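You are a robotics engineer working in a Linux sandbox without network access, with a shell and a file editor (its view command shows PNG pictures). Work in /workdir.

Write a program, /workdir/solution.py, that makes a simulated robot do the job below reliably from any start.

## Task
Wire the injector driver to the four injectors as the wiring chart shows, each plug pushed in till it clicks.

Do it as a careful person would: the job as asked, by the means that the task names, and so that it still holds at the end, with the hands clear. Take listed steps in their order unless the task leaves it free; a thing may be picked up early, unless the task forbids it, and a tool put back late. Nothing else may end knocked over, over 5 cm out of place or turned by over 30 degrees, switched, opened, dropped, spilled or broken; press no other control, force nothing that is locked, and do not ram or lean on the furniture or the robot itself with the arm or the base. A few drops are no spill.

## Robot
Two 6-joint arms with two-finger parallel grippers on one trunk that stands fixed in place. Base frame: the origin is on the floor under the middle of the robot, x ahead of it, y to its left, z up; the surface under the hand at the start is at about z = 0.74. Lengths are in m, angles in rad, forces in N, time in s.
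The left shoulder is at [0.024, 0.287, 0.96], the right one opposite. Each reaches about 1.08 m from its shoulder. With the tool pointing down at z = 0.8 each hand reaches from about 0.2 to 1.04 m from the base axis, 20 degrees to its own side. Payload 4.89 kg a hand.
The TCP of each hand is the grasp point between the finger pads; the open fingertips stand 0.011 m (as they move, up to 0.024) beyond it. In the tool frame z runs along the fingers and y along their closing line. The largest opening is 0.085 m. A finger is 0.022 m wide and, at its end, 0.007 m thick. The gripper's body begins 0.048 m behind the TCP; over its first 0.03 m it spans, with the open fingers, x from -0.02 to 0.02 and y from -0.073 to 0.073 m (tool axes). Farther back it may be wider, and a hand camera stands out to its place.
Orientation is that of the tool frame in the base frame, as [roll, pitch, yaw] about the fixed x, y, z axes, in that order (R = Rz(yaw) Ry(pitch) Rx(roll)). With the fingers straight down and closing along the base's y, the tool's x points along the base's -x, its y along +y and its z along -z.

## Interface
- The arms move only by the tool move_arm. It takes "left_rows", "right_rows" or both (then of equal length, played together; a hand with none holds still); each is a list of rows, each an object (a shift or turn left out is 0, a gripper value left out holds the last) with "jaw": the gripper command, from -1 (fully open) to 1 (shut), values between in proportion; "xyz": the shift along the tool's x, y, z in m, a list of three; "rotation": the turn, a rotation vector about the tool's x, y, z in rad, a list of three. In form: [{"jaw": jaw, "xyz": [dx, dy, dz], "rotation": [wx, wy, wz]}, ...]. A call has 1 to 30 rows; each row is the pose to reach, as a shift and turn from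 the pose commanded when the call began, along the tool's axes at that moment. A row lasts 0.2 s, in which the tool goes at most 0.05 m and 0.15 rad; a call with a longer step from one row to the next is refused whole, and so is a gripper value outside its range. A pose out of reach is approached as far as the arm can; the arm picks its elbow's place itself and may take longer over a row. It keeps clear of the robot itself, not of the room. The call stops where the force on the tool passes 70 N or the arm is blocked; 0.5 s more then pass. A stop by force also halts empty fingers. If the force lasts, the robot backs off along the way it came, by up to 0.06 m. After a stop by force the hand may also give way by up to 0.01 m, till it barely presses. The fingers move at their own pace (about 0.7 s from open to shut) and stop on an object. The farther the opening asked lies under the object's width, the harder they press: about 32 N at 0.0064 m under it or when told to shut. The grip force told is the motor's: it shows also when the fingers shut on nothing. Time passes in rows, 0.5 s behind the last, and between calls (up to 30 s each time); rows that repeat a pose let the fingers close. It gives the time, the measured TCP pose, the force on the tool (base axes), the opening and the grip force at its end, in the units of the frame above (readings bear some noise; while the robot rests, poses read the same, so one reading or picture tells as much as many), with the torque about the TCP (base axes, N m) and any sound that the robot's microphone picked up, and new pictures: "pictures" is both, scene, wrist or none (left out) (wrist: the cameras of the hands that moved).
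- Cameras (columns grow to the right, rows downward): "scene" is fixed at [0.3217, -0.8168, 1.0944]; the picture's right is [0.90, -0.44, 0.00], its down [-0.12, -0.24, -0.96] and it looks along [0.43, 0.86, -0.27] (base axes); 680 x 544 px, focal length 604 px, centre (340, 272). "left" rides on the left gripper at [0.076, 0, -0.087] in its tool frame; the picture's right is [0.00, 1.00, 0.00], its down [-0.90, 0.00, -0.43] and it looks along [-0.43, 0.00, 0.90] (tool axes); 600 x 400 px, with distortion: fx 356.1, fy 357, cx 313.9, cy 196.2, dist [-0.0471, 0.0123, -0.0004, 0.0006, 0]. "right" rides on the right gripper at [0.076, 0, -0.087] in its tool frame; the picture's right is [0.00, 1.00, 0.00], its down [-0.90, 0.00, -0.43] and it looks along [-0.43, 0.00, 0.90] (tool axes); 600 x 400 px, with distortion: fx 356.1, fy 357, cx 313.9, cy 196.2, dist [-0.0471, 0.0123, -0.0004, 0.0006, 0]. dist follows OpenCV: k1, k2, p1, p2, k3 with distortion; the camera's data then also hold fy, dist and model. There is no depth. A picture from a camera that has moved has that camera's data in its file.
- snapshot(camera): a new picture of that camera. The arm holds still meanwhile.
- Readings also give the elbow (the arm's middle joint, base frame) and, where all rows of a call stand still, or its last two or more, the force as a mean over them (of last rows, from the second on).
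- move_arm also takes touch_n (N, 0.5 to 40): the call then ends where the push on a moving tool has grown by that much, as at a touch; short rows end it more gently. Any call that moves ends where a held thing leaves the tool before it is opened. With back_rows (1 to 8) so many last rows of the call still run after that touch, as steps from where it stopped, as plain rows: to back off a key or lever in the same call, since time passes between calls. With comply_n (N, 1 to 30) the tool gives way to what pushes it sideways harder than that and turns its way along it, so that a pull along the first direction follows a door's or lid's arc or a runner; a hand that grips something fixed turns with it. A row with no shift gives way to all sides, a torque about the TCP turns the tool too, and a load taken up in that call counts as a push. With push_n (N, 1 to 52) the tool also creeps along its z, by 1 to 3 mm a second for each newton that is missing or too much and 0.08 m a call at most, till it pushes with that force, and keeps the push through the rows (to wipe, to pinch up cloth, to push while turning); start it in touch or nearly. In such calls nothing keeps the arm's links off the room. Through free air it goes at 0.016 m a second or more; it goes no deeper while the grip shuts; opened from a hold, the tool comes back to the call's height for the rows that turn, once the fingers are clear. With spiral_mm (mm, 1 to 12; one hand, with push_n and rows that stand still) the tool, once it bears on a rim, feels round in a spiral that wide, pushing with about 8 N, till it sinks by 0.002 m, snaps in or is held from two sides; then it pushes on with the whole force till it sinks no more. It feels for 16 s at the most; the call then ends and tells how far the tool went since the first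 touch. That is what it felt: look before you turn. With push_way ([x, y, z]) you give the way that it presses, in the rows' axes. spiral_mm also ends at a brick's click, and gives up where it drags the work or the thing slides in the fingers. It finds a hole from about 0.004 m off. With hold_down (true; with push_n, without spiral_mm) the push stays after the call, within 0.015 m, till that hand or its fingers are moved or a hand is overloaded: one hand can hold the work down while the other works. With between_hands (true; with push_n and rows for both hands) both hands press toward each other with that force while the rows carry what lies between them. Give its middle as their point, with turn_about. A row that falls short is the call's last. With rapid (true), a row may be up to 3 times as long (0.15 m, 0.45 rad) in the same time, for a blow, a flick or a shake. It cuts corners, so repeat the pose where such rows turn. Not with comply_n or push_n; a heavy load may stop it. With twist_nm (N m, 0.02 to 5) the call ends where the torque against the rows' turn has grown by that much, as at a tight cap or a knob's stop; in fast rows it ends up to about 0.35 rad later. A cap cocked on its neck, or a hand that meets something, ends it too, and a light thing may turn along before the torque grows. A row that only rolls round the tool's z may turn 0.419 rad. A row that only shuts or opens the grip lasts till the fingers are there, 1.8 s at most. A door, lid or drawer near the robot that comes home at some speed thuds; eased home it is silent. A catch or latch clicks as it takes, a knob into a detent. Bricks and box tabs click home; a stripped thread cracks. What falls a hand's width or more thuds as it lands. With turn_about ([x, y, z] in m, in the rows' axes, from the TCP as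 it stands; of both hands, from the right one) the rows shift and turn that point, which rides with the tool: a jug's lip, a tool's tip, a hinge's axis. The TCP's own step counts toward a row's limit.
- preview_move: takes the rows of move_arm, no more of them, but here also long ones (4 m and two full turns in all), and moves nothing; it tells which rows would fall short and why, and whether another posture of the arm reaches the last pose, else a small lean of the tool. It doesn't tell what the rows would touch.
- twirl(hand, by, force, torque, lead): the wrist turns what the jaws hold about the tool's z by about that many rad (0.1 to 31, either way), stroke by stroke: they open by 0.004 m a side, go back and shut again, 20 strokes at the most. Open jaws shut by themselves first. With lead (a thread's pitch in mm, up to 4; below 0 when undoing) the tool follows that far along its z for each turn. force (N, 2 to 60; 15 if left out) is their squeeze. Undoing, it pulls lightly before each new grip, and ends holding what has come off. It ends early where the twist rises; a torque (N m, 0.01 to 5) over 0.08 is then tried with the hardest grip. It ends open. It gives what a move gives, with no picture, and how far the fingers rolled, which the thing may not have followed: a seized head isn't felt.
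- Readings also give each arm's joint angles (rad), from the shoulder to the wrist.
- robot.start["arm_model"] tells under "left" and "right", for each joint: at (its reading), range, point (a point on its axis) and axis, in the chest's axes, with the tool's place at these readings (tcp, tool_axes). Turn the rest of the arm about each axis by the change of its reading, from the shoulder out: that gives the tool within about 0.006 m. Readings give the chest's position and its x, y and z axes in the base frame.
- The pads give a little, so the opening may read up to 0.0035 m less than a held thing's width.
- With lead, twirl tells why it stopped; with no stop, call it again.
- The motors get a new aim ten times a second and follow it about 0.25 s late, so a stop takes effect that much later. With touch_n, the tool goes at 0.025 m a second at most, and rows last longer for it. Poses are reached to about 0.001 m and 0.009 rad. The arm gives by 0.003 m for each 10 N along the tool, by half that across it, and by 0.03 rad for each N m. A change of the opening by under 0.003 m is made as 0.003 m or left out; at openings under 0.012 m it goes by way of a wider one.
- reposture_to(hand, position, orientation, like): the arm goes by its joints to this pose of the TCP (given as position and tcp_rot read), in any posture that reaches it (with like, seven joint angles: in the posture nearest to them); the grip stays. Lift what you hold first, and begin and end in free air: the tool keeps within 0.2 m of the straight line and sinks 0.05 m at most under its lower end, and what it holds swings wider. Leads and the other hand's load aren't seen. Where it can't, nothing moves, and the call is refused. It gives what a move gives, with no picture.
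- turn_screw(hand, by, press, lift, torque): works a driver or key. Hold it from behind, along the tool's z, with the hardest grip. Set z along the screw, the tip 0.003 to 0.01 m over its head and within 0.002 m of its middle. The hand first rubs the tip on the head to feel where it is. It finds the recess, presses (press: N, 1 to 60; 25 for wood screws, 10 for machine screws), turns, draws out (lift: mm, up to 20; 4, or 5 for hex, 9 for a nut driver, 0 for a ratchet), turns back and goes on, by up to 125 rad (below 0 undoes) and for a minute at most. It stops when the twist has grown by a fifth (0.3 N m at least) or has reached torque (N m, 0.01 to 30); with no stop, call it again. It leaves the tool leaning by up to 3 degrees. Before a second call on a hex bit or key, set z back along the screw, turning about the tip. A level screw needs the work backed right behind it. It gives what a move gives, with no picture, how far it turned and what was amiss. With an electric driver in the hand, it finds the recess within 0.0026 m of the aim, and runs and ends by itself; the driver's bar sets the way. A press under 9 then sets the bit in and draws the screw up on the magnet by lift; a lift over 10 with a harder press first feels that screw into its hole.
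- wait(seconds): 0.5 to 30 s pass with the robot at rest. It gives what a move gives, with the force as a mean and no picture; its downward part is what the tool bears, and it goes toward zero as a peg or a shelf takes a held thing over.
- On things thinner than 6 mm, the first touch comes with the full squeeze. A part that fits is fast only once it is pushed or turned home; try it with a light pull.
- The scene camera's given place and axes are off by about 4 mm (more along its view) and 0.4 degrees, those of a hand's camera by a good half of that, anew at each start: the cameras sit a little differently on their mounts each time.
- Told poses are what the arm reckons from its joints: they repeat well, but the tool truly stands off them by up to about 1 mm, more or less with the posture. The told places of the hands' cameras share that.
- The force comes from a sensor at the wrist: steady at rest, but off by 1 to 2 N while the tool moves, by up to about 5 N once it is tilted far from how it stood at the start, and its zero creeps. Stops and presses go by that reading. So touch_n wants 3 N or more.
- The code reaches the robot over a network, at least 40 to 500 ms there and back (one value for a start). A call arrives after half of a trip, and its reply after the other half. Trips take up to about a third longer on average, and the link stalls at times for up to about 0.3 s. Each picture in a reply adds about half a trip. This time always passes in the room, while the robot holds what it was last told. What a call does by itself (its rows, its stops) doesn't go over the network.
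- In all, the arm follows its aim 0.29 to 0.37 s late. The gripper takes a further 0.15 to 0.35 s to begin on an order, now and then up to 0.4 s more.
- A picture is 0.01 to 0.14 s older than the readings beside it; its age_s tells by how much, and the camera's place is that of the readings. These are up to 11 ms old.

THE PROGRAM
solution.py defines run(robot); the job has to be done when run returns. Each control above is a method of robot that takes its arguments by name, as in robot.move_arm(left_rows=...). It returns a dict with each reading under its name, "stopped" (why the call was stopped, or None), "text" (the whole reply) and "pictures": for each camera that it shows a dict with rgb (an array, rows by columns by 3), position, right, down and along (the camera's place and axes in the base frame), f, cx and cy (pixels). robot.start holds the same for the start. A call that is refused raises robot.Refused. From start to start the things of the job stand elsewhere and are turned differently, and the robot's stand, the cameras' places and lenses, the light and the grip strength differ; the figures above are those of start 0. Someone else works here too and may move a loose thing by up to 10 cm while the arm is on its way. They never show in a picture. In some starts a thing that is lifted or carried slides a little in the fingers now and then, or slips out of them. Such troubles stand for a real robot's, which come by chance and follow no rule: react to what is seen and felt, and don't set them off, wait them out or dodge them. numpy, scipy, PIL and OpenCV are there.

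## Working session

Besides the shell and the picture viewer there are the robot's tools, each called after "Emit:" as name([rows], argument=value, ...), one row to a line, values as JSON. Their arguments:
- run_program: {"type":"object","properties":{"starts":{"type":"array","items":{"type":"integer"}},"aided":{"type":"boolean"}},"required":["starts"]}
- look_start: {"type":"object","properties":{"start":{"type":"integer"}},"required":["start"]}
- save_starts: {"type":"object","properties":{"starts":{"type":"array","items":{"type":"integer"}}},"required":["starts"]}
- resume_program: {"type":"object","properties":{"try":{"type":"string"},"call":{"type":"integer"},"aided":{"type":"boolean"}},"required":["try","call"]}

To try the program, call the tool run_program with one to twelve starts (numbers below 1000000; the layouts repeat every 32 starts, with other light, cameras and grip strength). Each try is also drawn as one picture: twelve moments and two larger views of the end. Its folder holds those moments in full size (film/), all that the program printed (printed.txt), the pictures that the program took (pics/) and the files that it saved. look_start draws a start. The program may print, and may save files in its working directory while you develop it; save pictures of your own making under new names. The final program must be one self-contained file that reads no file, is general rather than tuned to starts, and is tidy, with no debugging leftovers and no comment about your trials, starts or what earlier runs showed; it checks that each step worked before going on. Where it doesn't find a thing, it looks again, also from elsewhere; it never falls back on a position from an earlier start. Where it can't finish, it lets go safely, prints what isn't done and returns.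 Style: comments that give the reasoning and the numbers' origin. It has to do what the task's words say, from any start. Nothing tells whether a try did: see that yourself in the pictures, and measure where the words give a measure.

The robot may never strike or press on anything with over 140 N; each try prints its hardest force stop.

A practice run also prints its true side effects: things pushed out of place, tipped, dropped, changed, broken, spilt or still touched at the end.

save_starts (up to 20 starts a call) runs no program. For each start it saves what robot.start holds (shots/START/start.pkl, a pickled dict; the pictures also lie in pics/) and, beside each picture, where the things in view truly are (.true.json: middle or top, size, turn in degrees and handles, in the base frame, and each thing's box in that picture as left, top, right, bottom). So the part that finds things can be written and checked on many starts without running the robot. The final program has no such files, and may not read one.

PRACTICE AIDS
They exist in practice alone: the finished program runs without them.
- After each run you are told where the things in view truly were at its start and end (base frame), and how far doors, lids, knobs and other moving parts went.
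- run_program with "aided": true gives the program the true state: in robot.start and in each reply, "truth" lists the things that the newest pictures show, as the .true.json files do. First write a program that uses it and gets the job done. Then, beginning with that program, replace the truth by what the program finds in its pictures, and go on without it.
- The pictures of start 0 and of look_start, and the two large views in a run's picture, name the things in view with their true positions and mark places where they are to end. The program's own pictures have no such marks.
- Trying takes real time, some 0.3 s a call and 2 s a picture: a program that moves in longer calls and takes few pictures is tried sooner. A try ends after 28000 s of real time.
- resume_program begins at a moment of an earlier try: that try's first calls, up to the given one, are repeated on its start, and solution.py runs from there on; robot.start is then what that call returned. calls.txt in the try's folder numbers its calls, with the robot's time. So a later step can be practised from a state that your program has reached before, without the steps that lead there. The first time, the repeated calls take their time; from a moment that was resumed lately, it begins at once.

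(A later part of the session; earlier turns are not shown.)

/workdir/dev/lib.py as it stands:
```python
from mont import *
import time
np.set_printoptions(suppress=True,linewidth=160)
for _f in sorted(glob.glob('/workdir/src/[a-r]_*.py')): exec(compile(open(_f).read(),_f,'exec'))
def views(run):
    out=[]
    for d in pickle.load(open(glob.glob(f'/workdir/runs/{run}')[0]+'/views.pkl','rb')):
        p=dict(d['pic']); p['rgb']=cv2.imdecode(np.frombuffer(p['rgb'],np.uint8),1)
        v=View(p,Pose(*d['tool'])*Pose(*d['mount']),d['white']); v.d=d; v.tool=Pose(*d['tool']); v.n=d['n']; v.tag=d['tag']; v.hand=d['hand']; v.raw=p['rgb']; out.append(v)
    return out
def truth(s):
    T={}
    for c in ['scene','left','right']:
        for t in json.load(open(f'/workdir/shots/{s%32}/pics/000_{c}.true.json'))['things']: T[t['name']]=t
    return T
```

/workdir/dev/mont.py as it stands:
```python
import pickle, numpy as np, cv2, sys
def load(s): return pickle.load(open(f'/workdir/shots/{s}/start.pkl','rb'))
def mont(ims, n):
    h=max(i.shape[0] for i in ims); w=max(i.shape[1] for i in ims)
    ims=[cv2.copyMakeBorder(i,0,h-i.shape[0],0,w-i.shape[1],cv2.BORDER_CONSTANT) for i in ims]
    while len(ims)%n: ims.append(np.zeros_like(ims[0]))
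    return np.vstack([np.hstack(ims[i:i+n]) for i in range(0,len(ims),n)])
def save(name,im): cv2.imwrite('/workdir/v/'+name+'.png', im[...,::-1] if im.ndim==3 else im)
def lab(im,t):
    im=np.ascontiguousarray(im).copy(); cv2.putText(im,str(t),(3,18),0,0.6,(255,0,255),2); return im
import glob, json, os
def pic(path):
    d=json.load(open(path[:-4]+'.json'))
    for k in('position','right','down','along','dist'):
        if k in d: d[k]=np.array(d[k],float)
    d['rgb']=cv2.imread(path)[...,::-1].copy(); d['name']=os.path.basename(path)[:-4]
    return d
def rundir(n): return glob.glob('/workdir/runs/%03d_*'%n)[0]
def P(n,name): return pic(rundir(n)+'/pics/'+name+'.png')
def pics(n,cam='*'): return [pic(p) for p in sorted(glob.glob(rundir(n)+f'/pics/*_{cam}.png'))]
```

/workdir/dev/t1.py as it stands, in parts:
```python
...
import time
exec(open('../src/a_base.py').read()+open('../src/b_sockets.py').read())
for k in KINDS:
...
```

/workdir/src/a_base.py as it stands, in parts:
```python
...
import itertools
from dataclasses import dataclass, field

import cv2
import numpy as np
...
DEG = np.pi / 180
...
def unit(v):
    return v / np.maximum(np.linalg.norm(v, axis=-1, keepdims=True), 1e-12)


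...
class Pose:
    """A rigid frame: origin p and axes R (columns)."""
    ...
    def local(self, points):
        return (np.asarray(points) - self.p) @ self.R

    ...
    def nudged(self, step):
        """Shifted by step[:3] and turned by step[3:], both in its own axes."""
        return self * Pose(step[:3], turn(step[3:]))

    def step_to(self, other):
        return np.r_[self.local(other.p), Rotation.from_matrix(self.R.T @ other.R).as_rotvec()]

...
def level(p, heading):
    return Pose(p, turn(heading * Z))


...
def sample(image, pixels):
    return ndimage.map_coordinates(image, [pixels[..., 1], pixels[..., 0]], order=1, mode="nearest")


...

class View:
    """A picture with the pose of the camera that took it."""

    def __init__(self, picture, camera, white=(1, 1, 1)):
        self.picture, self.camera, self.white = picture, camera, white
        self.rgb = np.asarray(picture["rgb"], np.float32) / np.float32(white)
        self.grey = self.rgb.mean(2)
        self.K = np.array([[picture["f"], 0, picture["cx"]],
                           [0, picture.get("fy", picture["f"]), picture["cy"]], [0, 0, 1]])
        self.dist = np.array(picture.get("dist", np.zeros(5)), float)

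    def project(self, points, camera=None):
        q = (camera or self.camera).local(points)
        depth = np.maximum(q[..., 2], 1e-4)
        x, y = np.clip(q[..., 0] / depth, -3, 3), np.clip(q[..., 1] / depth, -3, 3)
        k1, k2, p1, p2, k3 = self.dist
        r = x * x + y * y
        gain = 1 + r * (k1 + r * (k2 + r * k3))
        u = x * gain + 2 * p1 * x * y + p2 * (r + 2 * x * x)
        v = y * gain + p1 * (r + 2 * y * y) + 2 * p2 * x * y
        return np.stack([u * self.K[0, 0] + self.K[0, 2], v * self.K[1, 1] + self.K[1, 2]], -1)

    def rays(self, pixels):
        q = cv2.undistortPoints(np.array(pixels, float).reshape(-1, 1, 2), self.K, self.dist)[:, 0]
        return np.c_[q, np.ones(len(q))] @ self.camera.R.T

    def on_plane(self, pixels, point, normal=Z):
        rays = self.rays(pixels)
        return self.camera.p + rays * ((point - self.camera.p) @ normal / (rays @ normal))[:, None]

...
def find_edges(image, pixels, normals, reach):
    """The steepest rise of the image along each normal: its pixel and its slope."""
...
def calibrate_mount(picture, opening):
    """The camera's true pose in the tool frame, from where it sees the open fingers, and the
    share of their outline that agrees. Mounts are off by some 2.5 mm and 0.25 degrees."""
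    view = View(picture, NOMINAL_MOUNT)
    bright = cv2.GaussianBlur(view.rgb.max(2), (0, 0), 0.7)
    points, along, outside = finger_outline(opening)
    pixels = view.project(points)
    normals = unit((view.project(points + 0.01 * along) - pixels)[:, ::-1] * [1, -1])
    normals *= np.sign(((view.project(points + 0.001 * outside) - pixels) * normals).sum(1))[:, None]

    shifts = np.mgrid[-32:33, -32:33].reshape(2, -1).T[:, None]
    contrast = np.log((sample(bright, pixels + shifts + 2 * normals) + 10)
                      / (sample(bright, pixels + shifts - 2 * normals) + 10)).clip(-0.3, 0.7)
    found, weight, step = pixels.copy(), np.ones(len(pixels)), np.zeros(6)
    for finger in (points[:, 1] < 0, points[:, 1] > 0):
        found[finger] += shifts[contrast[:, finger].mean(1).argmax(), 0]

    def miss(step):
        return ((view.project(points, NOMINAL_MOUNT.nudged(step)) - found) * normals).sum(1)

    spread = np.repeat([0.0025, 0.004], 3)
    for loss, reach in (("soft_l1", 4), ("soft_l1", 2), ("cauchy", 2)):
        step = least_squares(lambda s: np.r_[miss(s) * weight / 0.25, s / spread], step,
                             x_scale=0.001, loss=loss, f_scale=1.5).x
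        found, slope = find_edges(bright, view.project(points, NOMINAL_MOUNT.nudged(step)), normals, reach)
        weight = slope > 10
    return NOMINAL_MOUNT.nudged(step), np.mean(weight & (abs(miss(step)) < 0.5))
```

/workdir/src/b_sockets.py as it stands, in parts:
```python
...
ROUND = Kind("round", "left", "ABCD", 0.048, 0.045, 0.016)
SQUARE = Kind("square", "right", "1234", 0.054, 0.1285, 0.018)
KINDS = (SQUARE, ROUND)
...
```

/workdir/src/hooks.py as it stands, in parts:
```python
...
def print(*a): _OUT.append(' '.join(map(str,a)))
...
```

View /workdir/v/a.png

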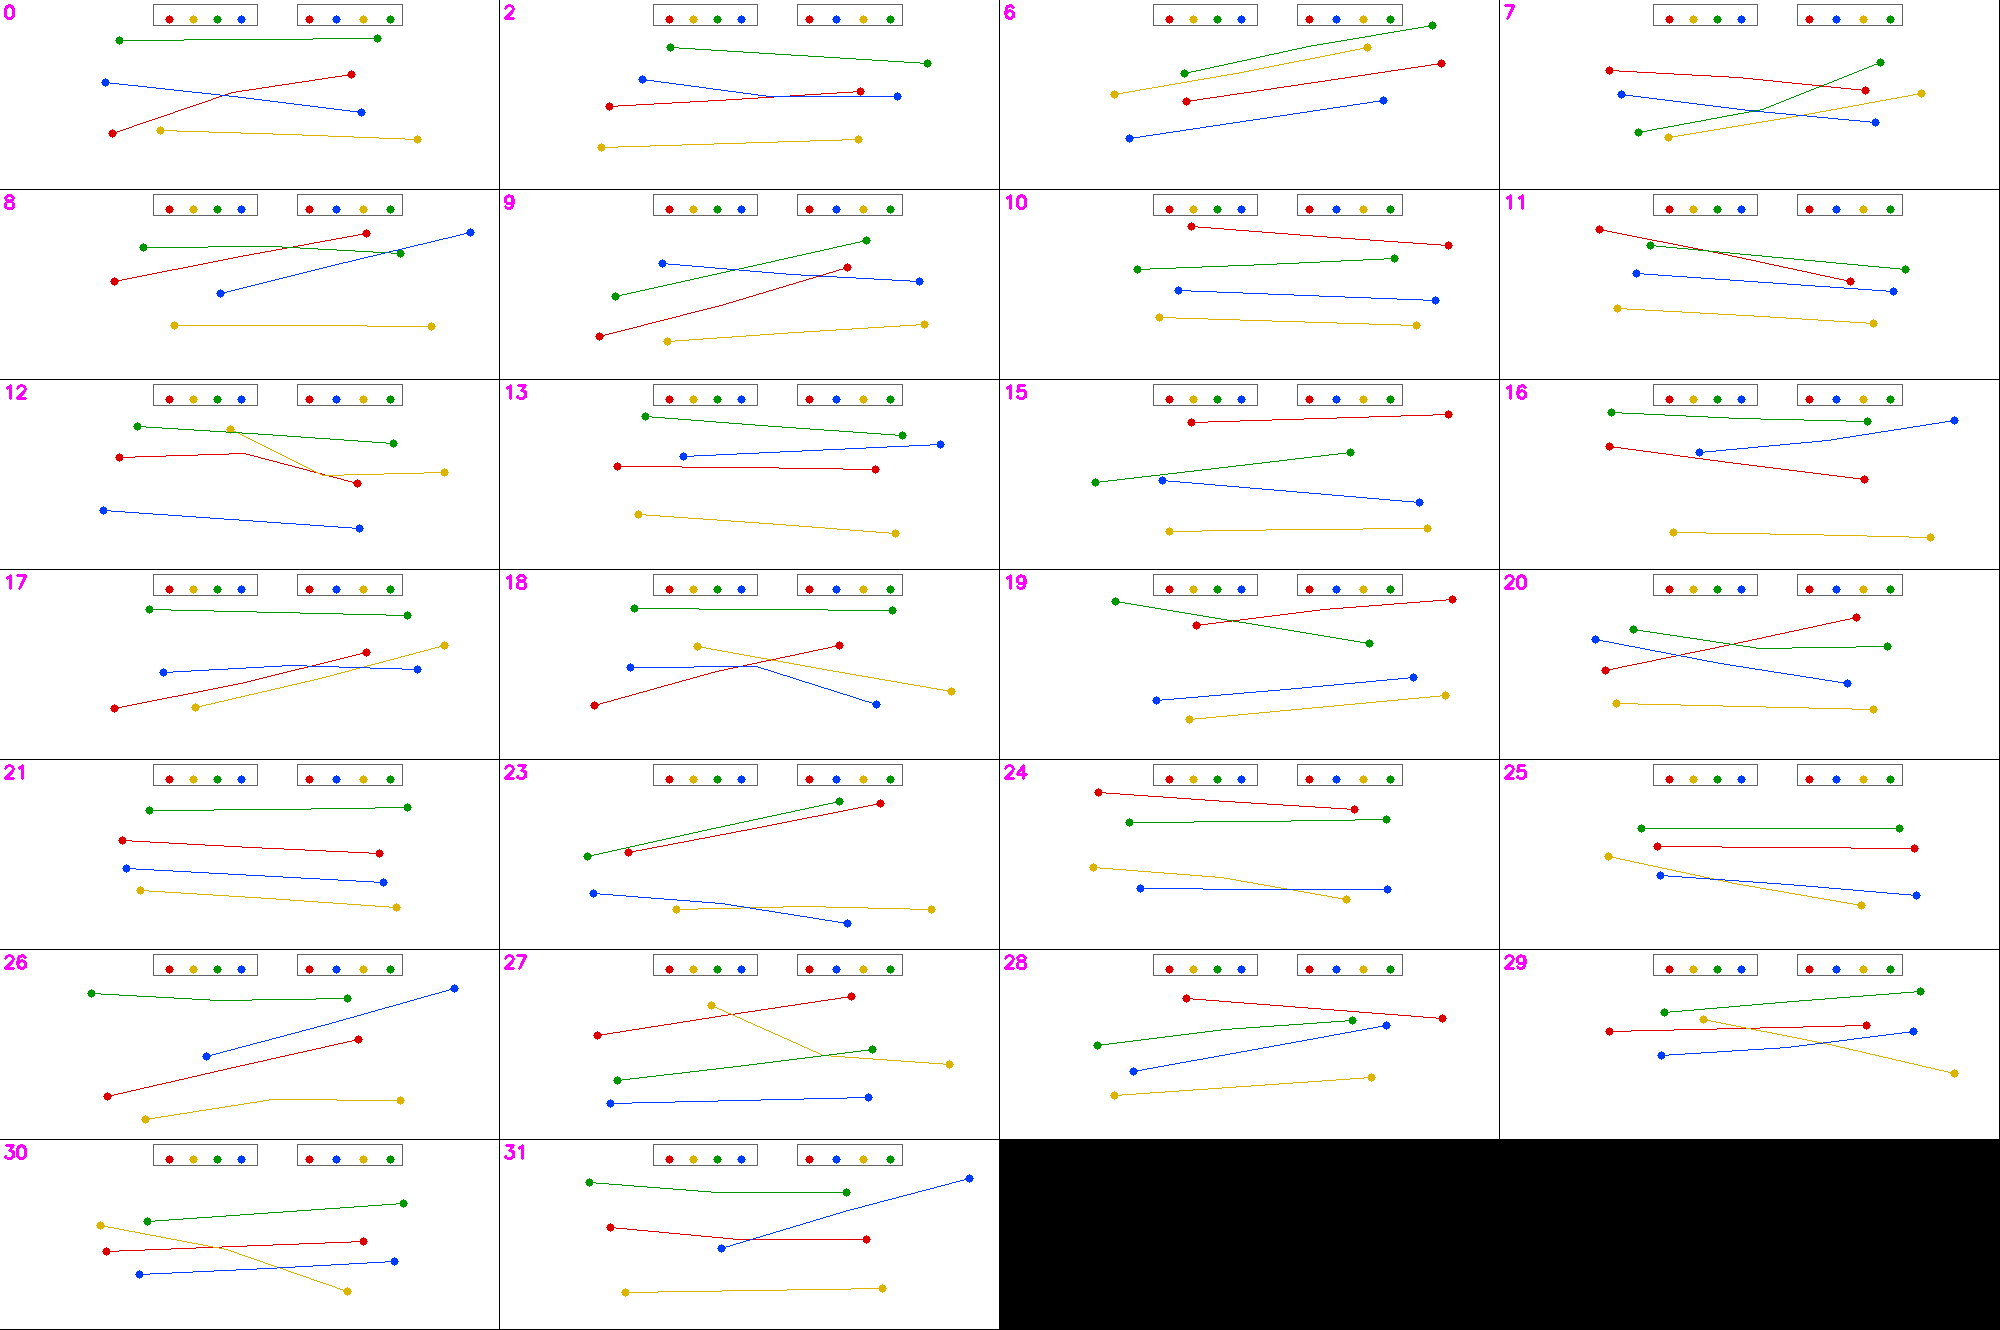

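View /workdir/v/b.png

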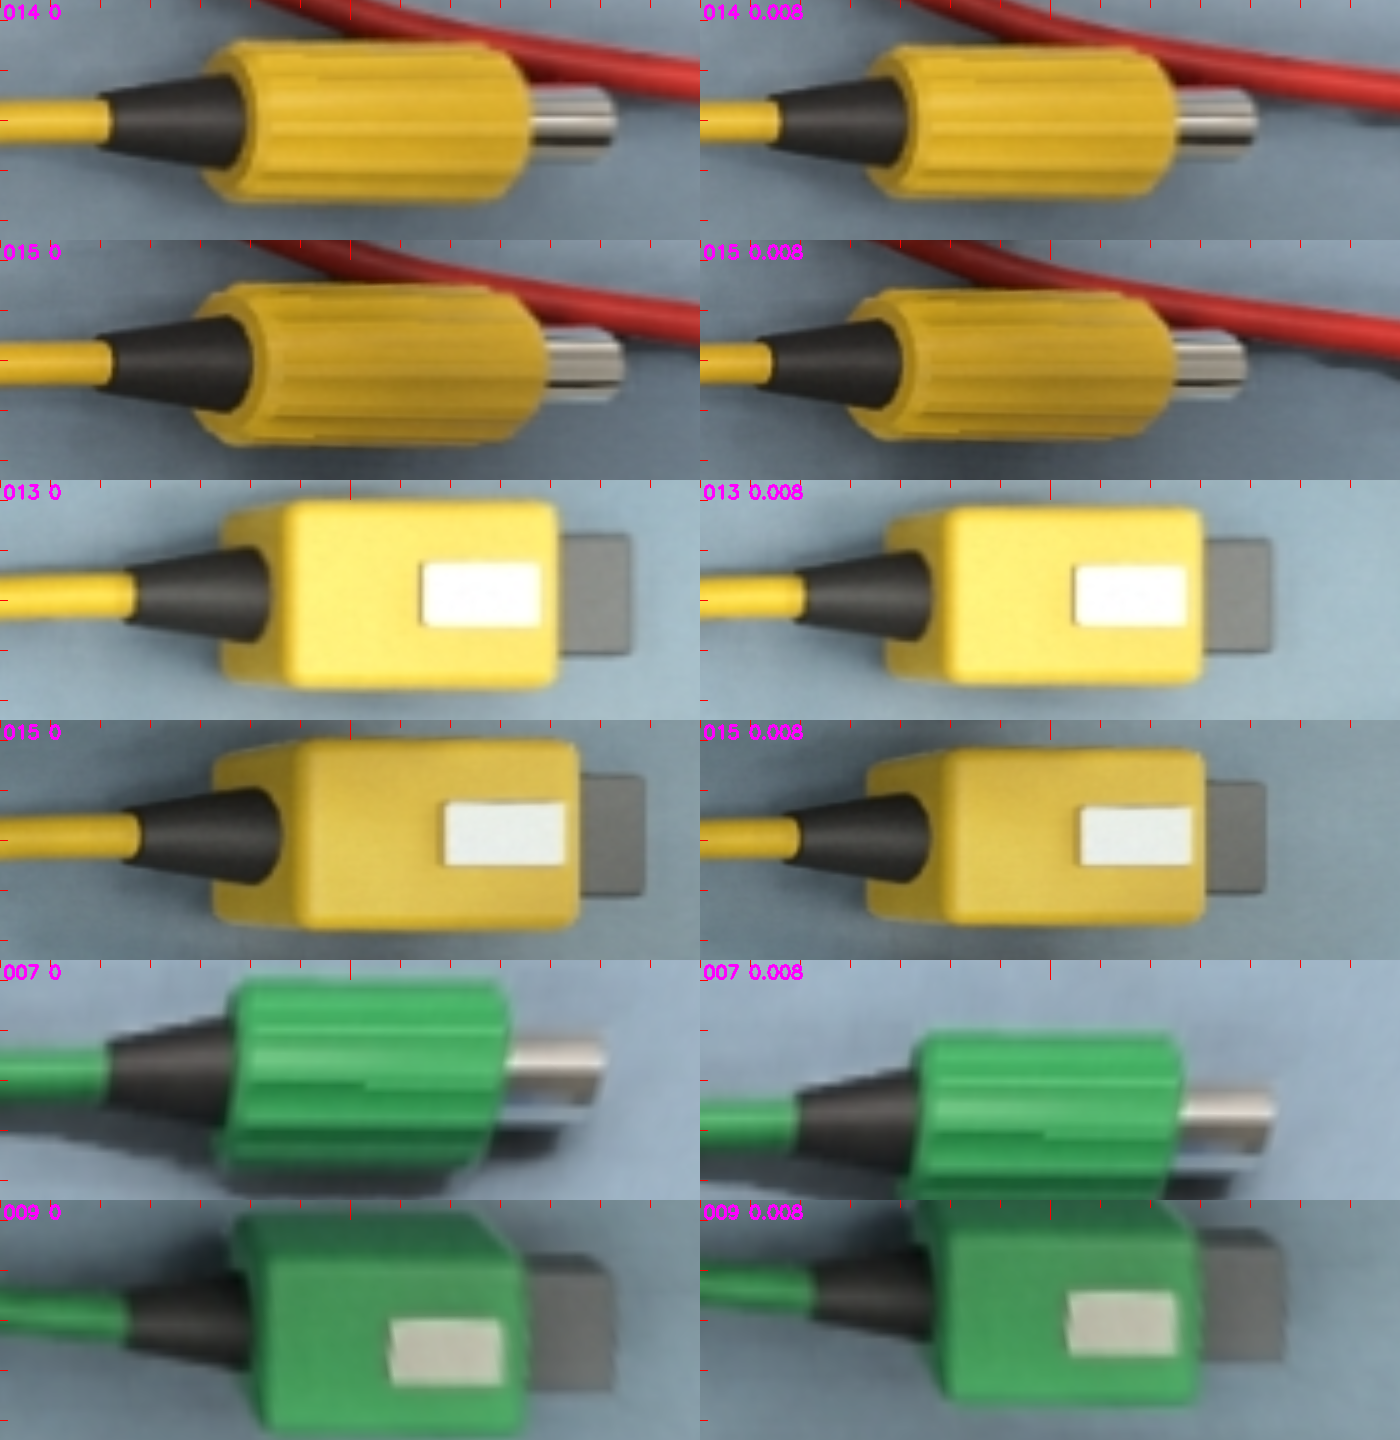

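```bash
cd /workdir/src && python3 - <<'E'
s=open('a_base.py').read()
s=s.replace('''class View:
    """A picture with the pose of the camera that took it."""
''','''# Hue (degrees) at which each lead's colour fades in, is full, still full, and has faded out. The
# bench (205) and the driver's housing (200) lie just short of the blue lead (218).
HUES = {"red": (-25, -15, 14, 24), "yellow": (26, 35, 62, 75),
        "green": (105, 120, 160, 172), "blue": (206, 213, 240, 255)}
COLOURS = tuple(HUES)
BENCH_COLOUR = np.array([0.86, 1.0, 1.09])      # red : green : blue where grey things look grey


class View:
    """A picture with the pose of the camera that took it."""
''')
s=s.replace('''    def project(self, points, camera=None):''','''    @cached_property
    def value(self):
        return self.rgb.max(2)

    @cached_property
    def tint(self):
        """For each lead, how much of its colour each pixel has."""
        hue = cv2.cvtColor(cv2.GaussianBlur(self.rgb, (0, 0), 0.6), cv2.COLOR_RGB2HSV)[..., 0]
        chroma = self.value - self.rgb.min(2)
        return {colour: np.float32(chroma * np.interp((hue + 60) % 360 - 60, band, [0, 1, 1, 0]))
                for colour, band in HUES.items()}

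    @cached_property
    def mask(self):
        """The leads are 60 to 80 % saturated, in a glare 30 %; the bench 20 %."""
        return {colour: np.float32(tint > 0.25 * self.value + 9) for colour, tint in self.tint.items()}

    def shows(self, points, margin=0):
        pixels = self.project(points)
        return ((pixels > margin) & (pixels < np.subtract(self.grey.shape[::-1], margin + 1))).all(-1)

    def project(self, points, camera=None):''')
s=s.replace("from dataclasses import dataclass, field\n","from dataclasses import dataclass, field\nfrom functools import cached_property\n").replace("cv2.GaussianBlur(view.rgb.max(2)","cv2.GaussianBlur(view.value")
open('a_base.py','w').write(s)
E
cat > c_chart.py <<'E'
# ---------------------------------------------------------------- the chart

def arc(x, y, rx, ry, start, end):
    angles = np.linspace(start, end, 12) * DEG
    return list(zip(x + rx * np.cos(angles), y - ry * np.sin(angles)))


# The labels as pen strokes in a unit square (x to the right, y down).
STROKES = {
    "A": [[(0, 1), (0.5, 0), (1, 1)], [(0.17, 0.7), (0.83, 0.7)]],
    "B": [[(0, 0.48), (0, 0)] + arc(0.55, 0.24, 0.37, 0.24, 90, -90),
          arc(0.6, 0.74, 0.4, 0.26, 90, -90) + [(0, 1), (0, 0.48), (0.6, 0.48)]],
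    "C": [arc(0.55, 0.5, 0.55, 0.5, 35, 325)],
    "D": [[(0, 1), (0, 0)] + arc(0.4, 0.5, 0.6, 0.5, 90, -90) + [(0, 1)]],
    "1": [[(0.05, 0.2), (0.52, 0), (0.52, 1)], [(0, 1), (1, 1)]],
    "2": [arc(0.5, 0.26, 0.48, 0.26, 165, -35) + [(0.15, 0.78), (0, 1), (1, 1)]],
    "3": [arc(0.48, 0.24, 0.46, 0.24, 160, -95), arc(0.5, 0.74, 0.5, 0.26, 95, -165)],
    "4": [[(0.76, 1), (0.76, 0), (0.62, 0), (0, 0.74), (1, 0.74)]],
}


def squared(ink):
    """Ink cropped and stretched to a standard square, with zero mean and unit length."""
    x, y, width, height = cv2.boundingRect(np.uint8(ink > 0.5))
    small = cv2.resize(np.float32(ink[y:y + height, x:x + width]), (24, 24), interpolation=cv2.INTER_AREA)
    small = cv2.GaussianBlur(small, (0, 0), 1.2).ravel()
    return unit(small - small.mean())


def drawn(label):
    lines = [np.int32(np.array(stroke) * [55, 80] + 12) for stroke in STROKES[label]]
    return squared(cv2.polylines(np.zeros((104, 80), np.uint8), lines, False, 1, 15))


def find_bar(view, colour):
    """The two ends of the longest straight bar of this colour on white card."""
    best, best_length = None, 50
    for contour in cv2.findContours(np.uint8(view.mask[colour]), cv2.RETR_EXTERNAL, cv2.CHAIN_APPROX_NONE)[0]:
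        middle, (length, width), angle = cv2.minAreaRect(contour)
        if length < width:
            length, width, angle = width, length, angle + 90
        if length < best_length or not 9 * width < length or cv2.contourArea(contour) < 0.6 * length * width:
            continue
        way = np.array([np.cos(angle * DEG), np.sin(angle * DEG)])
        line = middle + np.linspace(-0.5, 0.5, 21)[:, None] * length * way
        beside = np.vstack([line + side * (width / 2 + 3) * way[::-1] * [1, -1] for side in (-1, 1)])
        card = np.array([np.percentile(sample(view.rgb[..., k], beside), 70) for k in range(3)])
        if card.min() > 0.8 * card.max() and card[2] < 1.14 * card[0]:
            best, best_length = line[[0, -1]], length
    return best


def read_chart(view):
    """For each lead's colour the index of its socket in either row, or None if that isn't clear.
    Each line of the chart is a letter, a coloured bar and a digit."""
    bars = {colour: find_bar(view, colour) for colour in COLOURS}
    if any(bar is None for bar in bars.values()):
        return None
    for colour, bar in bars.items():        # the reader's left end first
        first, second = view.rays(bar)
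        bars[colour] = bar if np.cross(first, second)[2] < 0 else bar[::-1]
    order = sorted(COLOURS, key=lambda colour: -unit(view.rays(bars[colour].mean(0)))[0, 2])
    # Straightened, a bar is 4.4 times as long as the lines are apart.
    ends = np.float32([(x, 60 + 60 * line) for line in range(4) for x in (80, 344)])
    straighten = cv2.findHomography(np.vstack([bars[colour] for colour in order]), ends)[0]
    if straighten is None:
        return None
    sheet = cv2.warpPerspective(view.grey, straighten, (424, 300), flags=cv2.INTER_CUBIC)
    wiring = {colour: {} for colour in COLOURS}
    for kind, column in ((ROUND, 55), (SQUARE, 369)):
        scores = []
        for line in range(4):
            cell = sheet[60 * line + 30:60 * line + 91, column - 30:column + 31]
            marks, count = ndimage.label(cell < np.percentile(cell, [3, 80]).mean())
            central = np.bincount(marks[19:42, 19:42].ravel(), minlength=count + 2)[1:]
            if central.max() < 30:
                return None
            glyph = squared(marks == central.argmax() + 1)
            scores.append([glyph @ drawn(label) for label in kind.labels])
        ranked = sorted((sum(scores[line][i] for line, i in enumerate(choice)), choice)
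                        for choice in itertools.permutations(range(4)))
        if ranked[-1][0] < 4 * 0.6 or ranked[-1][0] - ranked[-2][0] < 0.15:
            return None
        for colour, i in zip(order, ranked[-1][1]):
            wiring[colour][kind] = i
    return wiring


E
cat > d_plugs.py <<'E'
# ---------------------------------------------------------------- plugs

# A plug's frame has its origin in the middle of the coloured body, x toward the nose and, on the
# square plug, z toward the metal latch, which has to be on top in the socket.
BODY = {ROUND: 0.0135, SQUARE: 0.013}       # half the body's length
NOSE = 0.010
BOOT = 0.012
PLUG_RADIUS = 0.008
LEAD_RADIUS = 0.0023


def ring(x, radius):
    angles = np.linspace(0, 2 * np.pi, 24, endpoint=False)
    return np.c_[np.full(24, x), radius * np.cos(angles), radius * np.sin(angles)]


def grid(xs, ys, zs):
    return np.array(list(itertools.product(xs, ys, zs)), float)


def rounded_box(half, radius):
    corner = np.subtract(half, radius) + radius * unit(grid(*[[0, 1]] * 3)[1:])
    return np.vstack([corner * signs for signs in grid(*[[-1, 1]] * 3)])


BODY_SHAPE = {ROUND: np.vstack([ring(-0.0135, 0.0068), ring(-0.0115, 0.008), ring(0.012, 0.008), ring(0.0135, 0.0073)]),
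              SQUARE: rounded_box([0.013, 0.009, 0.008], 0.0016)}
BOOT_SHAPE = {kind: np.vstack([ring(-half, 0.0048), ring(-half - BOOT, 0.0027)]) for kind, half in BODY.items()}


@dataclass
class Plug:
    colour: str
    kind: Kind
    pose: Pose
    quality: float      # share of its outline that the picture bore out
    misfit: float       # mean distance of the outline from the picture's edges, in pixels


def outline(view, shape, pose):
    """Points of a convex shape on its outline in the picture, their pixels and outward normals."""
    pixels = view.project(pose(shape))
    hull = cv2.convexHull(np.float32(pixels), returnPoints=False)[:, 0]
    hull = np.r_[hull, hull[0]]
    sides = np.diff(pixels[hull], axis=0)
    run_up = np.r_[0, np.cumsum(np.linalg.norm(sides, axis=1))]
    at = np.interp(np.arange(0.1, run_up[-1], 1.5), run_up, np.arange(len(hull)))
    k, share = at.astype(int), at[:, None] % 1
    points = shape[hull[k]] * (1 - share) + shape[hull[k + 1]] * share
    return points, view.project(pose(points)), unit(sides[k, ::-1] * [1, -1])


def clear_of(pixels, rim):
    return np.array([cv2.pointPolygonTest(np.float32(rim), (u, v), True) < -2 for u, v in pixels])


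def fit_plug(view, colour, kind, pose, spread, reaches=(4, 3, 2), expected=None):
    """Fit the outlines of the coloured body and of the black boot to the picture, starting from
    pose. spread tells how far the plug may be from the expected pose (shifts, then turns)."""
    expected = expected or pose
    for reach in reaches:
        body, boot = outline(view, BODY_SHAPE[kind], pose), outline(view, BOOT_SHAPE[kind], pose)
        from_behind = pose.local(view.camera.p)[0] < -0.03
        parts = []
        for (points, pixels, normals), image, seen in (
                (body, -view.tint[colour], clear_of(body[1], boot[1])),
                (boot, view.value, clear_of(boot[1], body[1]) | from_behind)):
            found, slope = find_edges(image, pixels, normals, reach)
            weight = (slope > 5) & view.shows(pose(points), 3)
            parts.append([array[seen] for array in (points, normals, found, weight)])
        points, normals, found, weight = (np.concatenate(arrays) for arrays in zip(*parts))

        def miss(step):
            return ((view.project(expected.nudged(step)(points)) - found) * normals).sum(1)

        def residuals(step):
            # Neighbouring edge points err together, so each counts for little; far ones hardly.
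            m = miss(step)
            return np.r_[weight * m / np.sqrt(1 + (2 * m / reach) ** 2), step / spread]

        step = least_squares(residuals, expected.step_to(pose), x_scale=spread, max_nfev=12).x
        pose = expected.nudged(step)
    distance = np.where(weight, abs(miss(step)), 2).clip(0, 2)
    return Plug(colour, kind, pose, np.mean(distance < 1), distance.mean())


def latch_seen(view, plug, quarter_turns=0):
    """Whether the latch shows, as a patch without the plug's colour, on that face of the plug;
    None if the face is turned away."""
    face = plug.pose.nudged([0, 0, 0, quarter_turns * np.pi / 2, 0, 0])
    if unit(face.local(view.camera.p))[2] < 0.4:
        return None
    tint = view.tint[plug.colour]
    patch = sample(tint, view.project(face(grid([0.004, 0.006, 0.008], [-0.001, 0, 0.001], [0.0088]))))
    plain = sample(tint, view.project(face(grid([-0.009, -0.006, -0.003], [-0.004, 0, 0.004], [0.008]))))
    return np.percentile(patch, 75) < 0.5 * np.percentile(plain, 75)


LYING = np.array([0.005, 0.005, 0.0006, 0.02, 0.03, 0.3])       # spread of a plug that lies on the bench


def find_plugs(view, colour, bench):
    """The plugs of this colour on the bench, best first; each is fitted as either kind."""
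    mask = view.mask[colour]
    holes, _ = ndimage.label(mask == 0)
    solid = np.uint8((mask > 0) | (np.bincount(holes.ravel())[holes] < 500))        # fill the latch in
    thickness = cv2.distanceTransform(solid, cv2.DIST_L2, 5)
    pixels = np.argwhere((thickness > 2.9) & (ndimage.maximum_filter(thickness, 81) < 34))[:, ::-1]
    if not len(pixels):
        return []
    places = view.on_plane(pixels, (bench + PLUG_RADIUS) * Z)
    radius = thickness[pixels[:, 1], pixels[:, 0]] * view.camera.local(places)[:, 2] / view.K[0, 0]
    places = places[(radius > 0.004) & (radius < 0.015)]
    places = places[np.unique(np.round(places[:, :2] / 0.003), axis=0, return_index=True)[1]][:600]
    if not len(places):
        return []

    # What a plug shows: a body of its colour with none beside it, a black boot, and its lead.
    black = np.float32(view.value < 0.6 * np.percentile(view.value, 60)) * (1 - mask)
    probes = [(mask, grid([-0.011, -0.004, 0.004, 0.011], [-0.0055, 0.0055], [0.003])),
              (black, grid([-0.023, -0.0205, -0.018], [-0.001, 0.001], [0.001])),
              (1 - mask, np.vstack([grid([-0.01, 0, 0.01], [-0.016, 0.016], [0]), grid([0.023], [-0.005, 0, 0.005], [0])])),
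              (cv2.dilate(mask, np.ones((3, 3))), grid([-0.034, -0.031], [0], [0]))]
    headings = np.arange(0, 360, 10) * DEG
    turns = Rotation.from_rotvec(headings[:, None] * Z).as_matrix()
    score = np.prod([0.15 + 0.85 * sample(image, view.project(
        places[:, None, None] + np.einsum("hij,pj->hpi", turns, points))).mean(2) for image, points in probes], 0)
    plugs = []
    while score.max() > 0.3 and len(plugs) < 4:
        i, k = np.unravel_index(score.argmax(), score.shape)
        score[np.linalg.norm(places - places[i], axis=1) < 0.018] = 0
        plugs.append({kind: fit_plug(view, colour, kind, level(places[i], headings[k]), LYING) for kind in KINDS})
    plugs = [fits for fits in plugs if max(plug.quality for plug in fits.values()) > 0.55]
    return sorted(plugs, key=lambda fits: min(plug.misfit for plug in fits.values()))


E
cd ../dev; cat >> lib.py <<'E'
def wb(v,v0=None):
    b=np.median(np.float32((v0 or v).picture['rgb'])[20:200,150:450].reshape(-1,3),0); w=b/b[1]/BENCH_COLOUR
    u=View(v.picture,v.camera,w); return u
def drawplug(im,v,pl,Zm=1,col=(255,0,255)):
    for sh in(BODY_SHAPE,BOOT_SHAPE):
        px=outline(v,sh[pl.kind],pl.pose)[1]; cv2.polylines(im,[np.int32(((px+.5)*Zm-.5)*16)],True,col,1,cv2.LINE_AA,4)
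E
cat > t4.py <<'E'
from lib import *
for s in range(1,13):
    V=views(f'006_start{s}'); T=truth(s)
    w=read_chart(wb(V[6],V[8])); out=[w and ''.join(ROUND.labels[w[c][ROUND]]+SQUARE.labels[w[c][SQUARE]] for c in COLOURS)]
    t=time.time()
    for v in V[7:9]:
        v=wb(v)
        for c in COLOURS:
            for f in find_plugs(v,c,.74):
                k=min(KINDS,key=lambda k:np.linalg.norm(f[k].pose.p-T[f'{c} {k.name} plug']['centre'])); o=ROUND if k is SQUARE else SQUARE
                e=f[k].pose.local(T[f'{c} {k.name} plug']['centre'])*1e3
                out.append('%s%s %.0f,%.0f m%.2f/%.2f %s|'%(c[0],k.name[0],e[0],e[1],f[k].misfit,f[o].misfit,'L' if latch_seen(v,f[SQUARE]) else '-'))
    print(s,*out,round(time.time()-t,1))
r=[]
for s in range(32):
    p=load(s)['pictures']['scene']; w=read_chart(View(p,Pose(p['position'],np.column_stack([p['right'],p['down'],p['along']])))); r.append(w and ''.join(ROUND.labels[w[c][ROUND]]+SQUARE.labels[w[c][SQUARE]] for c in COLOURS))
print(r)
E
python3 t4.py
```

```text
1 A1B3C4D2 rr -1,1 m0.47/0.99 -| yr -0,2 m0.42/0.90 -| gr -1,1 m0.31/0.78 -| br 0,2 m0.61/0.95 -| rs -1,-1 m0.42/0.71 L| ys -1,-1 m0.38/0.92 L| gs -1,-1 m0.29/0.77 L| bs -2,-2 m0.64/0.92 L| br -2,2 m0.70/1.05 -| 1.0
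2 A1B3C4D2 rr -0,-1 m0.42/0.86 -| yr -1,-2 m0.38/0.98 -| gr -1,-1 m0.33/0.96 -| br -1,-1 m0.38/0.77 -| rs -2,-0 m0.43/0.73 L| ys -1,-0 m0.27/0.80 L| gs -1,-0 m0.43/1.22 L| bs -2,0 m0.41/0.99 L| 0.9
3 A1B3C4D2 rr -0,-1 m0.47/0.97 -| yr 1,-1 m0.60/1.04 -| gr -1,-1 m0.46/1.09 -| br -1,-1 m0.43/0.75 -| rs -1,-1 m0.52/0.86 L| ys -1,-1 m0.53/0.94 L| gs -1,-0 m0.24/0.67 L| bs -1,-1 m0.32/0.86 L| 0.6
4 A1B3C4D2 rr 0,-1 m0.51/1.02 -| yr 1,-1 m0.47/1.02 -| gr -0,-1 m0.33/0.81 -| br -0,-1 m0.58/0.40 -| rs -1,0 m0.43/0.71 L| ys -2,0 m0.47/0.92 L| gs -2,-0 m0.32/0.91 L| bs -2,0 m0.67/0.94 L| 1.0
5 A1B3C4D2 rr 0,-0 m0.46/1.13 -| yr 0,0 m0.36/0.90 -| gr -1,-0 m0.55/1.07 -| br -1,-1 m0.47/0.35 -| rs -1,-2 m0.52/0.76 L| rr -1,0 m0.66/1.27 -| ys -3,-1 m0.45/0.88 L| gs -1,-1 m0.29/0.77 L| bs -2,-1 m0.44/0.87 L| 1.1
6 A1B3C4D2 rr 1,0 m0.31/0.92 -| yr -1,-0 m0.37/0.90 -| gr 1,-0 m0.36/0.98 -| br -0,-0 m0.43/0.50 -| rs -4,-1 m0.44/1.11 L| ys -3,-0 m0.28/0.77 L| bs -3,-1 m0.32/0.92 L| 0.9
7 A1B3C4D2 rr -0,1 m0.50/1.01 -| yr -1,1 m0.28/0.85 -| gr -2,-0 m0.33/0.76 -| br -1,0 m0.43/0.73 -| rs -2,-2 m0.42/0.80 L| ys -2,-2 m0.39/0.85 L| gs -3,-3 m0.33/0.86 L| bs -2,-1 m0.33/0.83 L| 0.6
8 A1B3C4D2 rr -0,1 m0.40/0.93 -| yr -1,1 m0.30/0.80 -| gr -1,0 m0.33/0.97 -| br -0,-0 m0.61/0.82 -| rs -2,-0 m0.49/0.71 L| ys -3,0 m0.43/0.97 L| gs -2,-0 m0.68/0.73 L| br -1,-1 m0.72/0.99 -| bs -3,-0 m0.73/1.01 L| 0.8
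9 A1B3C4D2 rr 0,0 m0.41/0.96 -| yr -0,-0 m0.27/0.93 -| gr -0,1 m0.35/0.83 -| br -1,1 m0.28/0.84 -| rs -1,-2 m0.25/0.82 L| ys -1,-1 m0.40/0.84 L| gs -1,-1 m0.27/0.74 L| bs -1,-1 m0.51/1.00 L| 0.6
10 A1B3C4D2 rr 2,1 m0.35/1.09 -| yr 1,1 m0.31/0.80 -| gr 1,0 m0.30/0.89 -| br -0,0 m0.29/0.76 -| rs -2,-0 m0.54/0.84 L| ys -2,0 m0.32/0.88 L| gs -3,-0 m0.40/0.97 L| bs -2,0 m0.60/1.05 L| 0.6
11 A1B3C4D2 rr -1,-0 m0.72/1.22 -| yr 0,0 m0.45/0.91 -| gr -1,-0 m0.70/1.35 -| br -0,1 m0.45/0.79 -| rs -1,-1 m0.43/0.71 L| ys -2,-0 m0.25/0.74 L| gs -3,-1 m0.39/0.91 L| bs -2,0 m0.48/0.92 L| 0.6
12 A1B3C4D2 rr 0,0 m0.40/0.95 -| yr -1,0 m0.46/1.03 -| gr -1,0 m0.35/0.89 -| br -1,-0 m0.47/0.62 -| rs -0,-1 m0.31/0.80 L| yr -1,-0 m0.44/1.16 -| ys -1,-1 m0.45/0.96 L| gs -2,-0 m0.25/0.76 L| bs -1,-0 m0.28/0.86 L| 0.6
['A1B3C4D2', 'A1B3C4D2', 'A1B3C4D2', 'A1B3C4D2', 'A1B3C4D2', None, 'A1B3C4D2', None, 'A1B3C4D2', 'A1B3C4D2', 'A1B3C4D2', 'A1B3C4D2', None, 'A1B3C4D2', 'A1B3C4D2', 'A1B3C4D2', None, 'A1B3C4D2', 'A1B3C4D2', None, None, None, 'A1B3C4D2', None, None, 'A1B3C4D2', 'A1B3C4D2', None, 'A1B3C4D2', 'A1B3C4D2', None, None]
```

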